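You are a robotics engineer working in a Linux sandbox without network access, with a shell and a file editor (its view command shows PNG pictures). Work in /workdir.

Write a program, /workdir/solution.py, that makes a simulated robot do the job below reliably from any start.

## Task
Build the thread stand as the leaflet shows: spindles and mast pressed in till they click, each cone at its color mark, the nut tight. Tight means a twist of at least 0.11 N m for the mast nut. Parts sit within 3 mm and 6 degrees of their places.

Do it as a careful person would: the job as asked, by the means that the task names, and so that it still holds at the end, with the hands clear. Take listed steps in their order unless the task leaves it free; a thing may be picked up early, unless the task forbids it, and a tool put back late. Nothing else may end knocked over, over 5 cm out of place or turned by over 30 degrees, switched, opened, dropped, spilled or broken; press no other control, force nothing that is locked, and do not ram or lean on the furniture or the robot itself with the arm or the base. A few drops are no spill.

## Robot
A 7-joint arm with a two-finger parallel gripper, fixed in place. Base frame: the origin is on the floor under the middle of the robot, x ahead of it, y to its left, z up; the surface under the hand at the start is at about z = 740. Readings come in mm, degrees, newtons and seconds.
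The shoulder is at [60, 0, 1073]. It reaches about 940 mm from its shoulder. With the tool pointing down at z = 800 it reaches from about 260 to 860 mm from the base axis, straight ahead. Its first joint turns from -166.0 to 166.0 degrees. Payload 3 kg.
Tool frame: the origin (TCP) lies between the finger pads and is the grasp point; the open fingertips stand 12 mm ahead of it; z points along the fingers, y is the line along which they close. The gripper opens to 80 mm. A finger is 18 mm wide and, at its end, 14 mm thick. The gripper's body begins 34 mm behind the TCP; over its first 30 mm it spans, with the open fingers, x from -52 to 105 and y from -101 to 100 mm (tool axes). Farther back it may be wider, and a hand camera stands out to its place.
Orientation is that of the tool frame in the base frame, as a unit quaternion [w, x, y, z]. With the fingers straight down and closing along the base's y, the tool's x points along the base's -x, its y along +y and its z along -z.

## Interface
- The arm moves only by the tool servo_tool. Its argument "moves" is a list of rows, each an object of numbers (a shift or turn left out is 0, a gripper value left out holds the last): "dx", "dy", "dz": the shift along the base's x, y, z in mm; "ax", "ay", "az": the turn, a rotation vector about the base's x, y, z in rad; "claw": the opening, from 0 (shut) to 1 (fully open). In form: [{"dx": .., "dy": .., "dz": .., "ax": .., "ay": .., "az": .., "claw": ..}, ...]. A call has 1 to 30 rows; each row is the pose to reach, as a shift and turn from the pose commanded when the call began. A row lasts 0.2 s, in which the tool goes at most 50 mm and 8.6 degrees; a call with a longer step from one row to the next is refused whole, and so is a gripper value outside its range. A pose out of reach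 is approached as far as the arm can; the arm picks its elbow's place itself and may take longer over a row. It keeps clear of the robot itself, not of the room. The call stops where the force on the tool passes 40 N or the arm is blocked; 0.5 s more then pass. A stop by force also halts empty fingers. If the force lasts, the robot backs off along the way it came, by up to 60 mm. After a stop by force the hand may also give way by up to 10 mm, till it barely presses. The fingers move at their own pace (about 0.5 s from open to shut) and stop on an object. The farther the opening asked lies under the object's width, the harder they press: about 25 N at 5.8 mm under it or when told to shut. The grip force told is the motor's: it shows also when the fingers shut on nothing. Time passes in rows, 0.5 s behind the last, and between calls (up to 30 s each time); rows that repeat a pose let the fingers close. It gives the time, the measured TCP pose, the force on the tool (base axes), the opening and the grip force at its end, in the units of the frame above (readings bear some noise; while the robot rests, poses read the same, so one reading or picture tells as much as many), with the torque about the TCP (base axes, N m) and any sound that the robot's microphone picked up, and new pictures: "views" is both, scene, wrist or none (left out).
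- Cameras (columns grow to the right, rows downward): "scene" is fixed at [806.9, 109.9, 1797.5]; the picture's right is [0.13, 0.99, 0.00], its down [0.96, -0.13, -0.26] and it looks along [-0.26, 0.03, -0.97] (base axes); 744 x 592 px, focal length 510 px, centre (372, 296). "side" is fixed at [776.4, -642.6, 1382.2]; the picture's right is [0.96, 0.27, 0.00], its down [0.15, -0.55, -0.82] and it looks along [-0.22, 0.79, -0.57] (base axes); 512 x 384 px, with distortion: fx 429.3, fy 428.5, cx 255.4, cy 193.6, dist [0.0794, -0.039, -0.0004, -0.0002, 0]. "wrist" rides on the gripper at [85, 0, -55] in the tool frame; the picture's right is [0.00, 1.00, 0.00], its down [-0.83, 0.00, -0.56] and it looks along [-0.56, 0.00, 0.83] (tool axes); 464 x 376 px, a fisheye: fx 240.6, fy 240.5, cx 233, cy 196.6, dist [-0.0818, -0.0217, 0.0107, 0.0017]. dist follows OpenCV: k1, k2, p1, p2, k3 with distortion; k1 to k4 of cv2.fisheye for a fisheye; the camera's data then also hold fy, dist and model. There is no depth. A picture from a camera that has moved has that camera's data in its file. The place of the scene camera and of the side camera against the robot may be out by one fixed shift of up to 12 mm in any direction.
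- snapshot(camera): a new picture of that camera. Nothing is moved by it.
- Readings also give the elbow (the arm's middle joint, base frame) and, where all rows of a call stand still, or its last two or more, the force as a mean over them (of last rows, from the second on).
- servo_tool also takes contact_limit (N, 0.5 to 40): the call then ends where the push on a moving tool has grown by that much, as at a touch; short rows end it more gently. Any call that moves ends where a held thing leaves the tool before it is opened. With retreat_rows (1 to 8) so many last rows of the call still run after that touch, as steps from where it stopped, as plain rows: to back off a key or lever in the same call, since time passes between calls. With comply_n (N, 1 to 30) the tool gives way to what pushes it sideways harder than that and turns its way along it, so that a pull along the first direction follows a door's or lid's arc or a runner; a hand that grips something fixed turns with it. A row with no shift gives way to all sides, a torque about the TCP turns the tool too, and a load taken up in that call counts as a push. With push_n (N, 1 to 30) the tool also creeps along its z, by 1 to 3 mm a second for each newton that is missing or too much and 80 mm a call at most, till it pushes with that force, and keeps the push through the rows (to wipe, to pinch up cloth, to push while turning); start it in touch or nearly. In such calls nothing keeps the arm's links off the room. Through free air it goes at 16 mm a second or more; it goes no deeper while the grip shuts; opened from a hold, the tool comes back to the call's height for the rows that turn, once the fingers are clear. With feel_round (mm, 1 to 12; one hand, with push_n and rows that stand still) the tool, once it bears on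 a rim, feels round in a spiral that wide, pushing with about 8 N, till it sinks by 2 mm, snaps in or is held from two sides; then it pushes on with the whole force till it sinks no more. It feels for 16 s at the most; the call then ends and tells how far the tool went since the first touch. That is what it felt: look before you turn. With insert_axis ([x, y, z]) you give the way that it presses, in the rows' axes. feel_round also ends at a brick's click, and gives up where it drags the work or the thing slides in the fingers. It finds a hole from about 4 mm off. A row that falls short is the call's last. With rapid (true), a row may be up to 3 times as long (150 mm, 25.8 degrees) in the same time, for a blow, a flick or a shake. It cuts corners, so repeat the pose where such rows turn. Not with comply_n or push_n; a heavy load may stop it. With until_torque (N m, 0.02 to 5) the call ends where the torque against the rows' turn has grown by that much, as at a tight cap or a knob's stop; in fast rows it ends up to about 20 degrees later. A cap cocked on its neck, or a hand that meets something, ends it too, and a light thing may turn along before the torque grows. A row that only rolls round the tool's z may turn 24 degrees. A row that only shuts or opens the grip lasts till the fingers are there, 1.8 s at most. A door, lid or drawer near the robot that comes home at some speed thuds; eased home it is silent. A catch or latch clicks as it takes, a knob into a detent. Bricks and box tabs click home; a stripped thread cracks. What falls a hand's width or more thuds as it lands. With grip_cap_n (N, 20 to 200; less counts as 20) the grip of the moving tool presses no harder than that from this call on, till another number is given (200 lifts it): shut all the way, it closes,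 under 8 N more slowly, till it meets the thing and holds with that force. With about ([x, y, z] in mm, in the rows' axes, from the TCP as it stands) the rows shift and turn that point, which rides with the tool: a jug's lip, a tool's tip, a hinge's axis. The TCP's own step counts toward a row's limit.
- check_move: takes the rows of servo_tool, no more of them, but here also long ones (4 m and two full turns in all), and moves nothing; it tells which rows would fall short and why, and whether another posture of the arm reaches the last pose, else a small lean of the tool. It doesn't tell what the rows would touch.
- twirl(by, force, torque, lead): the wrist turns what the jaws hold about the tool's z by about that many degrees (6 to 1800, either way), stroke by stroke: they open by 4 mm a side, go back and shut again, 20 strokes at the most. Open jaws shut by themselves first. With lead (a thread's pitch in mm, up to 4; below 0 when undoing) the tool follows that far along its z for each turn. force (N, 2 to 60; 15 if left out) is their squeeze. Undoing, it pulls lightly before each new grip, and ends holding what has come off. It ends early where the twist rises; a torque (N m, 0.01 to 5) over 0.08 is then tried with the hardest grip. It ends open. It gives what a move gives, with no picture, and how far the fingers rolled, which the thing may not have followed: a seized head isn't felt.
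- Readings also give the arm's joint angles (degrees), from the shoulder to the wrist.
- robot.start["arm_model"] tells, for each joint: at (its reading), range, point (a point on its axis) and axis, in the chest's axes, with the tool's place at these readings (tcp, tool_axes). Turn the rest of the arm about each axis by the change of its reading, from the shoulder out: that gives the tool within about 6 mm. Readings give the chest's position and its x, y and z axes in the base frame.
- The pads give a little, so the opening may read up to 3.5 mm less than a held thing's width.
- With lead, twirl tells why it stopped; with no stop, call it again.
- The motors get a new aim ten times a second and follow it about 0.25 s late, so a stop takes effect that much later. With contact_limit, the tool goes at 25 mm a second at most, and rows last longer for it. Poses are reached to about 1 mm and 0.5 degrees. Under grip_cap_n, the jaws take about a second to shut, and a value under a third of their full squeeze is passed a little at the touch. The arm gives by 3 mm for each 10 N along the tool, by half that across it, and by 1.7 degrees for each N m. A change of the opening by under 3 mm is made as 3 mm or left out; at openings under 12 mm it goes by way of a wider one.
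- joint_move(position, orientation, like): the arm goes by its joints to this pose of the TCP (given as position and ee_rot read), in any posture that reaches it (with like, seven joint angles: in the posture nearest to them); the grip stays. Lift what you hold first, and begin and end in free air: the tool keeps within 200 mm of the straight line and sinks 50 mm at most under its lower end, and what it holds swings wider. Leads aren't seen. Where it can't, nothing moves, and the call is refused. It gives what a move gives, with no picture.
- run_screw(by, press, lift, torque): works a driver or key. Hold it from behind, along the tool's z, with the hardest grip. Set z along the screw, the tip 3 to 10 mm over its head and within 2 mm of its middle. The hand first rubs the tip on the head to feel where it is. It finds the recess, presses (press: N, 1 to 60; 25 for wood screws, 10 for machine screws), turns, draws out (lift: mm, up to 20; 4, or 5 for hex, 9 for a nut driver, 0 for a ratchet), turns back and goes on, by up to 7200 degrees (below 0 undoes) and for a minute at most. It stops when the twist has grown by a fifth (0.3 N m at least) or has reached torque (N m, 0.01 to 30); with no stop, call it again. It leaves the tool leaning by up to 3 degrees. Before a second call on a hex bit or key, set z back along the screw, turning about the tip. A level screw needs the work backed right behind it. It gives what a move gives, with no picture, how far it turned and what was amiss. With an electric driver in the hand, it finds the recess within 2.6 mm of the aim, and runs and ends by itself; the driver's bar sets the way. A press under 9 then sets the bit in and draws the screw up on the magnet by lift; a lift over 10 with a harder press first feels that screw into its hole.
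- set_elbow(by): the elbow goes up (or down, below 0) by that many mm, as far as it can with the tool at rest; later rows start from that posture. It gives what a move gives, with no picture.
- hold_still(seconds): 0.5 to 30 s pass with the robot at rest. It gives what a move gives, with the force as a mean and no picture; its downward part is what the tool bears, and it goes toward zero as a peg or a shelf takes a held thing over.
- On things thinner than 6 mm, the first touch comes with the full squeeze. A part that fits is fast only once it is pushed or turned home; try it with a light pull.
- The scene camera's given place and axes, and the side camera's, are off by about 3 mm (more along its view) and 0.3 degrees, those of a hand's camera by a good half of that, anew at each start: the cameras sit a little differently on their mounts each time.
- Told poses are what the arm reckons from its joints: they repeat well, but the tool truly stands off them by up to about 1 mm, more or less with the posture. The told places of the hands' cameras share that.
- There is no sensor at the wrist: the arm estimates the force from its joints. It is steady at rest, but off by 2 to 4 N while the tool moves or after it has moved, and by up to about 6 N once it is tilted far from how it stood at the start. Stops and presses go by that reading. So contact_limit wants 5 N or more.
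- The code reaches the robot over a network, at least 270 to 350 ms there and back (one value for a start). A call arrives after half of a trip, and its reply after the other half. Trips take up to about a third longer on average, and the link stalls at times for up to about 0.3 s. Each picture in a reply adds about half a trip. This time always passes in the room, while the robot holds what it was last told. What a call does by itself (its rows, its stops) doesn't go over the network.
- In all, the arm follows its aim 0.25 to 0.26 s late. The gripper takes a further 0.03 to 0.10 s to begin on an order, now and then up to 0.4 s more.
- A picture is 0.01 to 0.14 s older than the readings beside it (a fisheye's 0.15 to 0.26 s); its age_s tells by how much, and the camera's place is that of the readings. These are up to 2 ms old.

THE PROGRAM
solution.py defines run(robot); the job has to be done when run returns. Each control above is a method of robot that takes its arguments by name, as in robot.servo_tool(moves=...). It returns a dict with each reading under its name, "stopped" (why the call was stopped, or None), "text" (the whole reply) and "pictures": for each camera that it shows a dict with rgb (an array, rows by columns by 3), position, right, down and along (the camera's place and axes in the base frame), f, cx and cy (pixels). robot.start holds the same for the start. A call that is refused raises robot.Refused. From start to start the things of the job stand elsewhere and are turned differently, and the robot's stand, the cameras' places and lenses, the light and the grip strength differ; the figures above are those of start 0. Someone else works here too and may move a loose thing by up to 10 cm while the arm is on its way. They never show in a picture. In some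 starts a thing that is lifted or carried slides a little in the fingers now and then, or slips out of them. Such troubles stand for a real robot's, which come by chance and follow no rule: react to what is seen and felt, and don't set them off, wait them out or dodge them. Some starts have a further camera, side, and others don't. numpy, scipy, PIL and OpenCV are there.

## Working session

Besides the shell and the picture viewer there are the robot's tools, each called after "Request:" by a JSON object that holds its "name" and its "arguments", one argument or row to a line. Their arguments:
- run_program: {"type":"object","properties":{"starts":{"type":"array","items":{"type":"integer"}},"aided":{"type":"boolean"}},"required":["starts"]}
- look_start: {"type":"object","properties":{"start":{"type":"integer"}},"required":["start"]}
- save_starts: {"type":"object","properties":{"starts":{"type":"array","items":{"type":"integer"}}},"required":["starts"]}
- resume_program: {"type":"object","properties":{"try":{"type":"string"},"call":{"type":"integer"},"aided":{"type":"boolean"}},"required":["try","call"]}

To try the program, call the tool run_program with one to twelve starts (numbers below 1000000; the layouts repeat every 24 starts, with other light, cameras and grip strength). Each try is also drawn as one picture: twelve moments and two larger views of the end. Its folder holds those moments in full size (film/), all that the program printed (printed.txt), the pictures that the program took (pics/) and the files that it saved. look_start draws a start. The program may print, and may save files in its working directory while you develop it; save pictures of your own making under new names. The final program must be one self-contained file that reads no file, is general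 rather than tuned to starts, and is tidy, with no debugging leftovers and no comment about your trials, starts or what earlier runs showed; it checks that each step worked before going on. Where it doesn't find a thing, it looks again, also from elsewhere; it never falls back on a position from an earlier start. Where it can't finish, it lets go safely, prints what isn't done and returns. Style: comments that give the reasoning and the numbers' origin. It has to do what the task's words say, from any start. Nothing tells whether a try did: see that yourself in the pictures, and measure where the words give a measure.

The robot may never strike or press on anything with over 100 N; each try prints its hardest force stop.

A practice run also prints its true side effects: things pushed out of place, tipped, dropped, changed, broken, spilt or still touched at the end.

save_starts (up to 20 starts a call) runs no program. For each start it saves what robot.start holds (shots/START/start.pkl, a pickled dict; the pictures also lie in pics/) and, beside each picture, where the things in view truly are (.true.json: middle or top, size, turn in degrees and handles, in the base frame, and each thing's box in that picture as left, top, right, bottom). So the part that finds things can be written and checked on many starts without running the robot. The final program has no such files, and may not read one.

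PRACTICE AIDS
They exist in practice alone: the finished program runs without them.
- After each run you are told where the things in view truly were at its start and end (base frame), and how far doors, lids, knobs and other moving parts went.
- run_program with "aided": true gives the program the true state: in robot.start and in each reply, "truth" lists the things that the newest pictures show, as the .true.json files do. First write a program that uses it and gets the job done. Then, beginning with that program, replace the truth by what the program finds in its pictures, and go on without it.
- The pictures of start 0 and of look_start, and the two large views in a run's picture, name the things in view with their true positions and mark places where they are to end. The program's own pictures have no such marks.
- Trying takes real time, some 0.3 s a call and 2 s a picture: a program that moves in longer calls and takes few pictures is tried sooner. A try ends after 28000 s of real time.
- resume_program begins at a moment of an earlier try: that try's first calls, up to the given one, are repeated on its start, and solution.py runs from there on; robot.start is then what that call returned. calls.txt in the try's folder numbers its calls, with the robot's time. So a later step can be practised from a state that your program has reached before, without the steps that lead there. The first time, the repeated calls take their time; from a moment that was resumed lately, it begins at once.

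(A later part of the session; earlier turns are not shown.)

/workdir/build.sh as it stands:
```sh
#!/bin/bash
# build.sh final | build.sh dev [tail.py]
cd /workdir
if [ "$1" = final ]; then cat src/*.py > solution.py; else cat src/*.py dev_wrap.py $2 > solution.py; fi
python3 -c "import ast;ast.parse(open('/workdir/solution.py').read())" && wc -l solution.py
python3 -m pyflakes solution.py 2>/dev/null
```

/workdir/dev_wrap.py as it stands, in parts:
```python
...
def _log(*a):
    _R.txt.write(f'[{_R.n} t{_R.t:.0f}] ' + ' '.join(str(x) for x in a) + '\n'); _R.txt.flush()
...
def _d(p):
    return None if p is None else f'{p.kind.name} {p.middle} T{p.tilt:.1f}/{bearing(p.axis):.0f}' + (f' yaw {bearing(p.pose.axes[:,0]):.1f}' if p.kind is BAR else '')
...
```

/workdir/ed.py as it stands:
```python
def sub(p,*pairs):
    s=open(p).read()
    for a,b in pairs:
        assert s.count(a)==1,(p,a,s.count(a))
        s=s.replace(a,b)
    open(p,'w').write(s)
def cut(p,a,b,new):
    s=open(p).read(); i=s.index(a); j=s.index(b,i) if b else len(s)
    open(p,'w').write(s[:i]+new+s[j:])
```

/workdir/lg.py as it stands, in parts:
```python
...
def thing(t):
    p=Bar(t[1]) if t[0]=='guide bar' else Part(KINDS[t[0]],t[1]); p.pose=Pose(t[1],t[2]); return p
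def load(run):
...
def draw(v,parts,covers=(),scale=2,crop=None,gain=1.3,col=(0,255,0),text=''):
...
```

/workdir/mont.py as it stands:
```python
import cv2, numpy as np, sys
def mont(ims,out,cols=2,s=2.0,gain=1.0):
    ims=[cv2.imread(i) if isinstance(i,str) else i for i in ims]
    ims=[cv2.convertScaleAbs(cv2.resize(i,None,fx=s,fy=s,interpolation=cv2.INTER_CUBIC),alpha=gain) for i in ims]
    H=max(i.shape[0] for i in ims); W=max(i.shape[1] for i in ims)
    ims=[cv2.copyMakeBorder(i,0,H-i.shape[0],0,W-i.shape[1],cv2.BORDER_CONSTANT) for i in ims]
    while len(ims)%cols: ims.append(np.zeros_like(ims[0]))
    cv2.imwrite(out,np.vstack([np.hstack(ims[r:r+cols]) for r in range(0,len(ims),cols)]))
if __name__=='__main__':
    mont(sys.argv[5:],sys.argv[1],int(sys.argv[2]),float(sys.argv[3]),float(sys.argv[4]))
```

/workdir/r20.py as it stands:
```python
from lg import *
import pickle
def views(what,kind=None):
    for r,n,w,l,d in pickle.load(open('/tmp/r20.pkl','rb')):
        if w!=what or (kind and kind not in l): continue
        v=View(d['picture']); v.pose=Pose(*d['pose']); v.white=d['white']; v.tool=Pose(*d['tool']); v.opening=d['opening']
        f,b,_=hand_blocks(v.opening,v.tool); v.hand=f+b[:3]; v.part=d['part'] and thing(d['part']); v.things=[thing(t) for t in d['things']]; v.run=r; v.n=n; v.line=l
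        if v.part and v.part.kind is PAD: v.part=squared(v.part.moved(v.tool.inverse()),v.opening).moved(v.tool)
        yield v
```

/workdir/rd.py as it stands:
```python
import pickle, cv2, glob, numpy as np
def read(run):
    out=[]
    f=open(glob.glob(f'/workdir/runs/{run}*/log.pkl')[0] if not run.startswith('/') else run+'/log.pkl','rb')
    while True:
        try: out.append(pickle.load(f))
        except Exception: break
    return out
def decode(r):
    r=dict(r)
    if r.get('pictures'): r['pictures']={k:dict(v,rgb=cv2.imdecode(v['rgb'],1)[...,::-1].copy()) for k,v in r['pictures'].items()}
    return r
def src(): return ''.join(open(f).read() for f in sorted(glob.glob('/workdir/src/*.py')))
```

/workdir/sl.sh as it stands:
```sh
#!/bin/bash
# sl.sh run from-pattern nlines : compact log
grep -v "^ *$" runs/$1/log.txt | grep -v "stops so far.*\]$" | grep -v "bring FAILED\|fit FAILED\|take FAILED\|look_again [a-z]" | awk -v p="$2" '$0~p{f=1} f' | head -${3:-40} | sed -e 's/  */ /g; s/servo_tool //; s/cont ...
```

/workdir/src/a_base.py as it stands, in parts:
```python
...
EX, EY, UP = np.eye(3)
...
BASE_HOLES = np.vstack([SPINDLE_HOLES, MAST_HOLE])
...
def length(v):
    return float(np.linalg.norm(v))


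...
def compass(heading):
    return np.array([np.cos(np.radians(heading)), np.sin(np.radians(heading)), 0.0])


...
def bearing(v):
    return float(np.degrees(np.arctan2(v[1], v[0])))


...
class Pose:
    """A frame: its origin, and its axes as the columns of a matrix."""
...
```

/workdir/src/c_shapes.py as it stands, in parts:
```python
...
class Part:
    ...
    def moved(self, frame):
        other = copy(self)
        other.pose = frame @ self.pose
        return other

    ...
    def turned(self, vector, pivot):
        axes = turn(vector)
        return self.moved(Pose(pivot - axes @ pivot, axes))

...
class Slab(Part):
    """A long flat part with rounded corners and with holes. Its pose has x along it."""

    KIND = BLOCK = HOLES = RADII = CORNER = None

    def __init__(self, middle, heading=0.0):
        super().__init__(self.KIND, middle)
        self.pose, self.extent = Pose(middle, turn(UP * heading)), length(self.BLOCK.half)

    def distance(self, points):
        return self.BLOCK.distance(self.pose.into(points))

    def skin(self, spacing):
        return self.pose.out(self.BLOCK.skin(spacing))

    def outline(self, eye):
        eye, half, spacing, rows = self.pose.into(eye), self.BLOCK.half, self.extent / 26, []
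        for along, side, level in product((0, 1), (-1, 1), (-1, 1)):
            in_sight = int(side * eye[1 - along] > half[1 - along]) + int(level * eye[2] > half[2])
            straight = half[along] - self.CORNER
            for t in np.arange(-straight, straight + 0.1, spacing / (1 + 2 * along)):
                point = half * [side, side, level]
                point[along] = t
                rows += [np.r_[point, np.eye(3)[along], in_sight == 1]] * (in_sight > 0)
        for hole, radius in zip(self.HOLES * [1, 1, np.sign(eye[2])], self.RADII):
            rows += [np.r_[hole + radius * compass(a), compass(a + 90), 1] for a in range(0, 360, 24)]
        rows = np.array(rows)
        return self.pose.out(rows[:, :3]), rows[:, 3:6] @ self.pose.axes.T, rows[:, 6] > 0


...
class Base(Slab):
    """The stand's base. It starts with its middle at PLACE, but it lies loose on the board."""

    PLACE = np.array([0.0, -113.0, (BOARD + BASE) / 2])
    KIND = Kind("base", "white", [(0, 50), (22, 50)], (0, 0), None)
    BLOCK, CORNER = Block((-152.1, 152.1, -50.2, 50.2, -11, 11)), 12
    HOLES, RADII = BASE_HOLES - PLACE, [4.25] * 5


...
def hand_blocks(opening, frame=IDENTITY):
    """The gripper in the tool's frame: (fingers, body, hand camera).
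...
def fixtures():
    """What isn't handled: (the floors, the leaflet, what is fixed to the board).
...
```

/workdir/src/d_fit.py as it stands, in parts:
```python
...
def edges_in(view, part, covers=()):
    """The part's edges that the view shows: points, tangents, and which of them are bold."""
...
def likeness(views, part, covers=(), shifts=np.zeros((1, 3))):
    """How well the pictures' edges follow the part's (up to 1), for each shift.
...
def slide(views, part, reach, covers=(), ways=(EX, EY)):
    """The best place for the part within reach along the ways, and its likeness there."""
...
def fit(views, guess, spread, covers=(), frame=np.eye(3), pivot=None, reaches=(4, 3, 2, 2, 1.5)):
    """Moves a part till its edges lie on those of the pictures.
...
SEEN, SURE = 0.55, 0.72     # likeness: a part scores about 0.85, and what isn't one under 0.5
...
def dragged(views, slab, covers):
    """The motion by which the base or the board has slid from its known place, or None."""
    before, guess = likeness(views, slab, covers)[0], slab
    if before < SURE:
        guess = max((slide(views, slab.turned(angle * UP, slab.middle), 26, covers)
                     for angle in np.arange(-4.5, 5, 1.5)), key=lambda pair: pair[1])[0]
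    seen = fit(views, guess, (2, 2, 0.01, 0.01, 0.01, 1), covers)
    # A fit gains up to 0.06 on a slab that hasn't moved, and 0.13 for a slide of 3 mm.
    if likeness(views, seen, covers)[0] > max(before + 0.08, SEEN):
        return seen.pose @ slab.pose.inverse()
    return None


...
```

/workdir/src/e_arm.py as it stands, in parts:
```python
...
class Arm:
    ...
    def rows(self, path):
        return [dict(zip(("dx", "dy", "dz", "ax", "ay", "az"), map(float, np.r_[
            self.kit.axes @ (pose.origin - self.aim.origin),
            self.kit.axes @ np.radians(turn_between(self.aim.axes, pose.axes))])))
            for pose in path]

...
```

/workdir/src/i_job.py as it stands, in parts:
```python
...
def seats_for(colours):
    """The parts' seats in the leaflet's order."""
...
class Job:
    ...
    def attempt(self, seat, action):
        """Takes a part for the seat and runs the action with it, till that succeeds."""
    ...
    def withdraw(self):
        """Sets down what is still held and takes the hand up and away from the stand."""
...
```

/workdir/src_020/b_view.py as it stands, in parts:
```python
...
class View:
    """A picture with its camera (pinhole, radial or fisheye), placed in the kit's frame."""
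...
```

```bash
cd /workdir && ./sl.sh 021_start122 "." 30 150; ./sl.sh 020_start120 "^.56[0-9] " 14 150; python3 mkres.py 020_start120 579 && cat > tail_x.py <<'E'

def after(job):
    _log('angles', job.arm.angles, 'load', _d(job.space.load))
    for seat in job.left[:2]:
        job.attempt(seat, job.fit); job.space.built.append(seat.part); job.left.remove(seat)
    job.withdraw()
E
./build.sh dev "tail_res.py tail_x.py"
```

```text
[346] angles [117.5 59.3 -43.1 135. 114. -22.3 -190.9] load None
[363] joint_move {'position': [320.0491001977383, 203.16118105176145, 1119.9999999999998], 'orientation': [0.0, 0.9816245764135119, -0.190822406915417
[363] UNWIND True [39.3 -41.9 -1. 149.4 -0.8 72.4 -119.2]
[368] look_at holder [-40.6 -247.8 768.1] T0.0/34 L 0.92 was [4.7 3.8 -0.2] 
[376] {'lim': 7} z 777.4 F [-0.1 -1.2 0. ] op 45.9 []
[378] TOOK holder head -150 lean 0 slant 0 op 28.3 23.1 load [-0.5 -0. -0.4]
[381] check_load holder L 0.66 -> 0.66 shift [0. -0. 0.] foot [0. -0. 0.] turn [0. 0. 0.] 
[382] brought holder ('head -165 lean 0', 'goal z', np.float64(808.6), 'short', 6, 'off', array([-0.4, 0.1]))
[383] {'lim': 6} z 815.0 F [0.3 -0.5 0.4] op 28.3 []
[386] DRAGGED base [-6.4 0.3 -0. ] -0.1
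[389] DRAGGED base [6.5 1.1 -0. ] 0.0
[389] at_seat holder -1.0 L 0.69 
[389] BUILT holder 
[389] angles [44.9 20.5 -20. 126.7 12.5 34.4 -29. ]
[394] look_at lower mast [-225.1 -10.4 809.1] T0.3/-48 L 0.94 was [-0.4 -0.4 0. ] 
[402] {'lim': 7} z 855.6 F [0.8 -0.6 -0.4] op 31.4 []
[404] TOOK lower mast head 180 lean 0 slant 0 op 14.1 23.1 load [-0.2 0. 0. ]
[407] check_load lower mast L 0.78 -> 0.78 shift [-0. 0. -0.] foot [-0. 0. -0.] turn [0. 0. 0.] 
[408] brought lower mast ('head 165 lean 0', 'goal z', np.float64(860.0), 'short', 0, 'off', array([0.4, -0.4]))
[409] {'lim': 7} z 875.4 F [-0.3 0. 0.2] op 14.1 ['stopped in row 4: touch']
[410] {'lim': 7} z 860.9 F [0.1 -0.3 0.5] op 14.1 ['stopped in row 6: touch']
[411] {'lim': 28} z 859.6 F [-5.8 -4.6 20.4] op 14.1 ['heard: snap']
[414] BUILT lower mast 
[414] angles [42.9 22.2 -6.4 114.8 3.4 43. -85.2]
[564] look_at lower mast [-224.3 -9.4 808.9] T0.3/-30 L 0.95 was [-0.7 -0.3 0.1] 
[572] {'lim': 7} z 855.6 F [-1.9 -1. 1. ] op 31.8 []
[574] TOOK lower mast head 180 lean 0 slant 0 op 13.2 31.6 load [-0. 0. -0.]
[576] {} z 863.2 F [-0.5 0.8 -1. ] op 0.0 ['stopped in row 8: the held thing left the tool']
[588] noted lower mast [' [-222. -97.1 764.5] T98.5/-89 ']
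[602] look_at lower mast [-222.7 -97.1 763.9] T99.2/-89 L 0.79 was [0.7 0.1 0.7] 
[602] SEARCH lower mast [-222.7 -97.1 763.9] T99.2/-89
[617] look_at lower mast [-222.6 -97.3 764.4] T98.9/-89 L 0.77 was [-0.1 0.2 -0.5] 
[629] {'lim': 7} z 767.5 F [-1.1 -0.4 1.4] op 31.0 []
[630] {'lim': 5} z 766.5 F [-1. -0.7 1.4] op 31.0 ['stopped in row 5: touch']
[634] check_load lower mast L 0.75 -> 0.75 shift [-0. 0. -0.] foot [-0. 0. -0.] turn [-0. 0. -0.] 
[634] TOOK lower mast head 90 lean 12 slant -90 op 12.8 31.7 load [1.6 -0. 9.8]
[634] brought lower mast None
[637] check_load lower mast L 0.83 -> 0.83 shift [0. 0. -0.] foot [0. 0. -0.] turn [0. -0. 0.] 
2692 solution.py
```

```bash
cd /workdir && cat > /tmp/p.py <<'E'
from lg import *
fl,leaf,onb=fixtures(); fixed=[leaf,*onb]
V=load('021_start122'); v=V[386]; b=Base(Base.PLACE)
seat=seats_for(('yellow','green','red','blue'))[11].part
cov=fixed+v.things+[seat]
m=dragged([v],b,cov); b2=b.moved(m)
print(likeness([v],b,cov),likeness([v],b2,cov),edges_in(v,b,cov)[3],edges_in(v,b,cov)[2].sum())
mont([draw(v,[b],cov,scale=1.6),draw(v,[b2],cov,scale=1.6)],'v/a.png',2,1)
E
python3 - < /tmp/p.py
```

```text
[0.6] [0.8] 0.4691358024691358 114
```

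View /workdir/v/a.png

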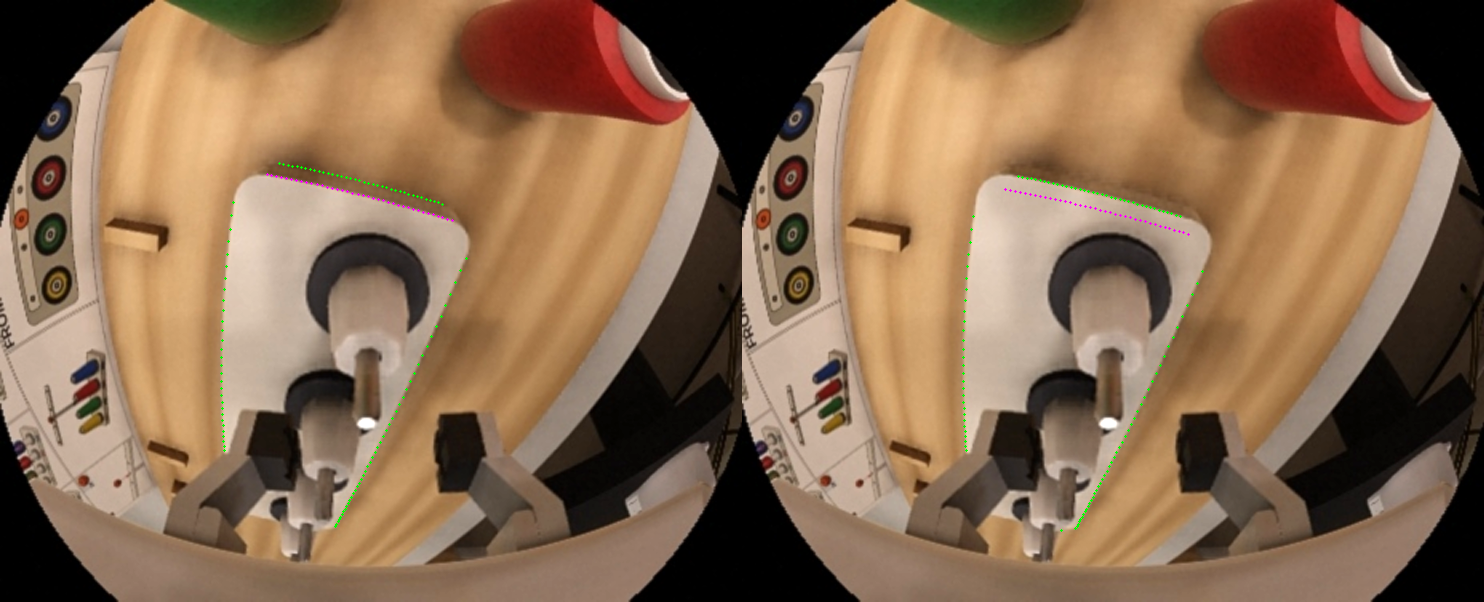

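```bash
cd /workdir && python3 - <<'E'
from ed import *
sub('src/c_shapes.py',
("""                rows += [np.r_[point, np.eye(3)[along], in_sight == 1]] * (in_sight > 0)
""","""                rows += [np.r_[point, np.eye(3)[along], bold]] * (in_sight > 0)
        for angle in range(15, 360, 30) if self.LIT_TOP else ():
            middle = (half - [self.CORNER, self.CORNER, 0]) * np.sign(compass(angle) + UP)
            rows.append(np.r_[middle + self.CORNER * compass(angle), compass(angle + 90), 1])
"""),
("""            straight = half[along] - self.CORNER
""","""            straight, bold = half[along] - self.CORNER, in_sight == 1 or (level > 0 and self.LIT_TOP)
"""),
("""    KIND = BLOCK = HOLES = RADII = CORNER = None
""","""    KIND = BLOCK = HOLES = RADII = CORNER = None
    LIT_TOP = False     # whether its top face stands out from its sides in any light
"""),
("""    HOLES, RADII = BASE_HOLES - PLACE, [4.25] * 5
""","""    HOLES, RADII, LIT_TOP = BASE_HOLES - PLACE, [4.25] * 5, True
"""))
E
cat > /tmp/mk.py <<'E'
from lg import *
import pickle,re
out=[]
for run in [f'020_start{s}' for s in range(120,132)]+['021_start122']:
    V=load(run); txt=open(f'runs/{run}/log.txt').read()
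    ns=[int(m) for m in re.findall(r'^\[(\d+) t\d+\] at_seat',txt,re.M)]+([386] if run[:3]=='021' else [])
    for n in ns:
        v=V[max(k for k in V if k<=n)]
        out.append((run,n,dict(picture=v.picture,pose=(v.pose.origin,v.pose.axes),white=v.white,tool=(v.tool.origin,v.tool.axes),opening=v.opening,things=[(t.kind.name,t.pose.origin,t.pose.axes) for t in v.things])))
pickle.dump(out,open('/tmp/seat20.pkl','wb')); print(len(out))
E
python3 - < /tmp/mk.py
cat > /tmp/p.py <<'E'
from r20 import *
import sys
fl,leaf,onb=fixtures(); fixed=[leaf,*onb]
seats=[s.part for s in seats_for(('yellow','green','red','blue'))]
def seatviews():
    for r,n,d in pickle.load(open('/tmp/seat20.pkl','rb')):
        v=View(d['picture']); v.pose=Pose(*d['pose']); v.white=d['white']; v.tool=Pose(*d['tool']); v.opening=d['opening']
        f,b,_=hand_blocks(v.opening,v.tool); v.hand=f+b[:3]; v.things=[thing(t) for t in d['things']]; v.run=r; v.n=n
        v.part=next((s for s in seats if not any(t.kind is s.kind and length(t.middle-s.middle)<5 for t in v.things)),None)
        yield v
G=[]
for v in (seatviews() if sys.argv[1]=='s' else views('check_load')):
    base=Base(Base.PLACE); cov=fixed+v.things+([v.part] if v.part else [])
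    before=likeness([v],base,cov)[0]; guess=base
    if before < SURE:
        guess = max((slide([v], base.turned(angle * UP, base.middle), 26, cov) for angle in np.arange(-4.5, 5, 1.5)), key=lambda pair: pair[1])[0]
    seen = fit([v], guess, (2, 2, 0.01, 0.01, 0.01, 1), cov); after=likeness([v],seen,cov)[0]
    if after>SEEN and after-before>0.04: print(v.run,v.n,v.part and v.part.kind.name,round(before,2),round(after,2),(seen.middle-base.middle)[:2],round(bearing(seen.pose.axes[:,0]),1))
    G.append(before)
print(np.percentile(G,[0,5,25,50,90])*100)
E
(OMP_NUM_THREADS=1 python3 - s < /tmp/p.py > /tmp/o1.txt & OMP_NUM_THREADS=1 python3 - c < /tmp/p.py > /tmp/o2.txt; wait); cat /tmp/o1.txt /tmp/o2.txt
```

```text
169
020_start120 332 foam pad 0.48 0.64 [ 0.6 -1.9] -0.8
020_start120 339 foam pad 0.48 0.65 [ 0.6 -1.9] -0.8
020_start120 379 foam pad 0.7 0.85 [ 1.2 -2.9] -1.2
020_start120 402 cone holder 0.63 0.7 [ 0.7 -2.2] -1.2
020_start120 427 cone holder 0.58 0.78 [ 0.6 -2.6] -1.2
020_start120 487 cone holder 0.63 0.82 [ 1.1 -2.3] -1.2
020_start120 559 cone holder 0.74 0.9 [ 1.7 -2.2] -1.1
020_start121 370 cone holder 0.8 0.84 [-1.   0.3] 0.1
[ 7.9 15.1 65.9 77.7 91. ]
120 313 foam pad 0.61 0.79 [ 0.8 -1.8] -0.9
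120 321 foam pad 0.54 0.69 [ 0.6 -1.7] -0.8
120 369 foam pad 0.51 0.74 [ 0.5 -1.9] -0.8
120 397 cone holder 0.71 0.8 [ 0.9 -2.5] -1.2
120 421 cone holder 0.73 0.9 [ 0.7 -2.7] -1.1
120 445 cone holder 0.75 0.92 [ 1.1 -2.7] -1.1
120 453 cone holder 0.75 0.91 [ 0.9 -2.7] -1.1
120 481 cone holder 0.75 0.91 [ 1.  -2.8] -1.2
120 550 cone holder 0.55 0.79 [ 1.4 -2.7] -1.2
120 634 lower mast 0.11 0.71 [  6.4 -21.2] 1.5
120 637 lower mast 0.35 0.6 [  7.2 -21.1] 1.6
120 659 lower mast 0.03 0.7 [  6.9 -21.8] 1.6
130 106 spindle 0.83 0.88 [-1.1  0.3] -0.7
[ 2.6  9.8 62.6 80.8 91.5]
```

```bash
cd /workdir && sed -i 's/# A fit gains up to 0.06 on a slab/# A fit gains up to 0.05 on a slab/; s/and 0.13 for a slide of 3 mm/and 0.15 for a slide of 3 mm/' src/d_fit.py && ./build.sh dev "tail_res.py tail_x.py"
```

```text
2696 solution.py
```

Request:
{"name": "resume_program", "arguments": {
  "try": "020_start120",
  "call": 579
}}

```text
start 120: the program ran to its end; ended at 1131 s after 93 calls; force stops 0; side effects: none; picture: runs/022_start120/film.png
truly, at the start (base frame, mm): foam pad middle [370.0, 483.0, 753.0], turned -49.0 degrees; cone holder middle [379.0, 215.0, 768.0], turned 179.0 degrees; yellow thread cone middle [806.0, -137.0, 802.0], turned -66.0 degrees; foam pad middle [467.0, 351.0, 753.0], turned 126.0 degrees; cone holder middle [283.0, 195.0, 754.0], turned -44.0 degrees; green thread cone middle [800.0, 72.0, 802.0], turned -45.0 degrees; foam pad middle [272.0, 445.0, 753.0], turned -148.0 degrees; cone holder middle [439.0, 132.0, 768.0], turned 9.0 degrees; red thread cone middle [726.0, -2.0, 802.0], turned -45.0 degrees; foam pad middle [339.0, 378.0, 753.0], turned -155.0 degrees; cone holder middle [613.0, 12.0, 768.0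], turned -10.0 degrees; blue thread cone middle [923.0, 51.0, 802.0], turned 125.0 degrees; thread guide bar middle [673.0, 277.0, 765.0], turned -45.0 degrees; spindle middle [394.0, 542.0, 794.0], turned -45.0 degrees; spindle middle [422.0, 514.0, 794.0], turned -45.0 degrees; spindle middle [450.0, 486.0, 794.0], turned -45.0 degrees
truly, at the end (base frame, mm): foam pad middle [655.0, 89.0, 775.0], turned -26.0 degrees; cone holder middle [547.0, 192.0, 799.0], turned -155.0 degrees; yellow thread cone middle [491.0, 242.0, 833.0], turned -23.0 degrees; foam pad middle [546.0, 192.0, 775.0], turned 128.0 degrees; cone holder middle [655.0, 89.0, 799.0], turned 115.0 degrees; green thread cone middle [797.0, 64.0, 802.0], turned -42.0 degrees; foam pad middle [600.0, 142.0, 775.0], turned 149.0 degrees; cone holder middle [492.0, 243.0, 799.0], turned 47.0 degrees; red thread cone middle [726.0, -14.0, 802.0], turned -42.0 degrees; foam pad middle [492.0, 244.0, 775.0], turned -167.0 degrees; cone holder middle [601.0, 141.0, 799.0], turned -20.0 degrees; blue thread cone middle [921.0, 48.0, 802.0], turned 128.0 degrees; thread guide bar middle [185.0, 494.0, 744.0], turned 45.0 degrees; spindle middle [546.0, 192.0, 800.0], turned -87.0 degrees; spindle middle [601.0, 141.0, 800.0], turned -87.0 degrees; spindle middle [655.0, 89.0, 800.0], turned -85.0 degrees
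calls 672 time 1131 real 487
```

```bash
cd /workdir && ./sl.sh 022_start120 "." 34 150; cp -r src src_023; ./build.sh dev
```

```text
[579] angles [-40.9 37.9 83. 137.9 -52.3 50.7 -53.1] load None
[588] DRAGGED board [6.7 -18.9 -0. ] 2.5
[588] noted lower mast [' [-226.5 -67.8 764.1] T98.9/-92 ']
[594] look_at lower mast [-227.1 -68. 764. ] T98.9/-92 L 0.8 was [0.5 0.2 0.2] 
[594] SEARCH lower mast [-227.1 -68. 764. ] T98.9/-92
[602] look_at lower mast [-227. -67.8 763.9] T99.0/-92 L 0.81 was [-0.1 -0.2 0. ] 
[610] {'lim': 7} z 768.7 F [-1.3 1.1 0.6] op 31.0 []
[613] check_load lower mast L 0.8 -> 0.8 shift [0. 0. 0.] foot [-0. 0. 0.] turn [-0. 0. -0.] 
[613] TOOK lower mast head 88 lean 21 slant -80 op 12.8 31.8 load [3.8 0. 11.7]
[613] brought lower mast None
[616] check_load lower mast L 0.75 -> 0.75 shift [-0. 0. 0.] foot [-0. -0. 0.] turn [-0. -0. 0.] 
[617] brought lower mast ('head 159 lean 80', 'goal z', np.float64(854.2), 'short', 0, 'off', array([0.6, -0.1]))
[618] {'lim': 7} z 854.0 F [-2.4 1.2 7.3] op 12.8 []
[621] SET DOWN lower mast [-225. -10. 809.] T0.0/0 head 159 lean 80
[621] not built lower mast 
[626] look_at lower mast [-225. -10.1 808.9] T0.4/-1 L 0.94 was [0. 0.1 0.1] 
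[635] {'lim': 7} z 855.8 F [-1.4 -1.2 -0.4] op 31.8 []
[637] TOOK lower mast head 180 lean 0 slant 0 op 14.0 31.9 load [-0.3 -0. 0.1]
[640] check_load lower mast L 0.77 -> 0.77 shift [0. -0. -0.] foot [0. -0. -0.] turn [0. 0. -0.] 
[640] DRAGGED base [1.3 -3. 0. ] -1.0
[641] brought lower mast ('head 149 lean 0', 'goal z', np.float64(860.1), 'short', 0, 'off', array([0.9, 0.3]))
[642] {'lim': 7} z 861.1 F [-1.4 -0.2 0.9] op 14.0 ['stopped in row 8: touch']
[643] {'lim': 28} z 859.6 F [-4.7 -1.8 4.7] op 14.0 ['heard: snap', 'stopped in row 5: touch']
[645] BUILT lower mast 
[650] look_at yellow cone [388.3 -200. 802.5] T0.0/156 L 0.93 was [-1.3 0.3 -0.6] 
[658] {'lim': 7} z 835.7 F [-1.5 -1.1 0.3] op 60.0 []
[660] TOOK yellow cone head 120 lean 0 slant 0 op 40.8 31.7 load [-0.3 0. -0.8]
[663] check_load yellow cone L 0.82 -> 0.82 shift [-0. 0. 0.] foot [-0. 0. -0.] turn [0. 0. 0.] 
[664] brought yellow cone ('head 164 lean 0', 'goal z', np.float64(866.2), 'short', 0, 'off', array([0.8, -0.2]))
[665] {'lim': 6} z 872.7 F [-2.2 0.1 0.7] op 39.2 ['stopped in row 16: touch']
[666] {'lim': 6} z 871.7 F [-2.3 -0.1 0. ] op 39.2 ['stopped in row 4: touch']
[667] {'push_n': 8, 'feel_round': 4} z 866.0 F [-1.4 -0.2 2.1] op 40.2 ['the tool went since the first touch: [-1.4, -2.1, -6.3]', 'stopped in row 3: 
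[671] at_seat yellow cone -0.5 L 0.82 
[671] BUILT yellow cone 
2666 solution.py
```

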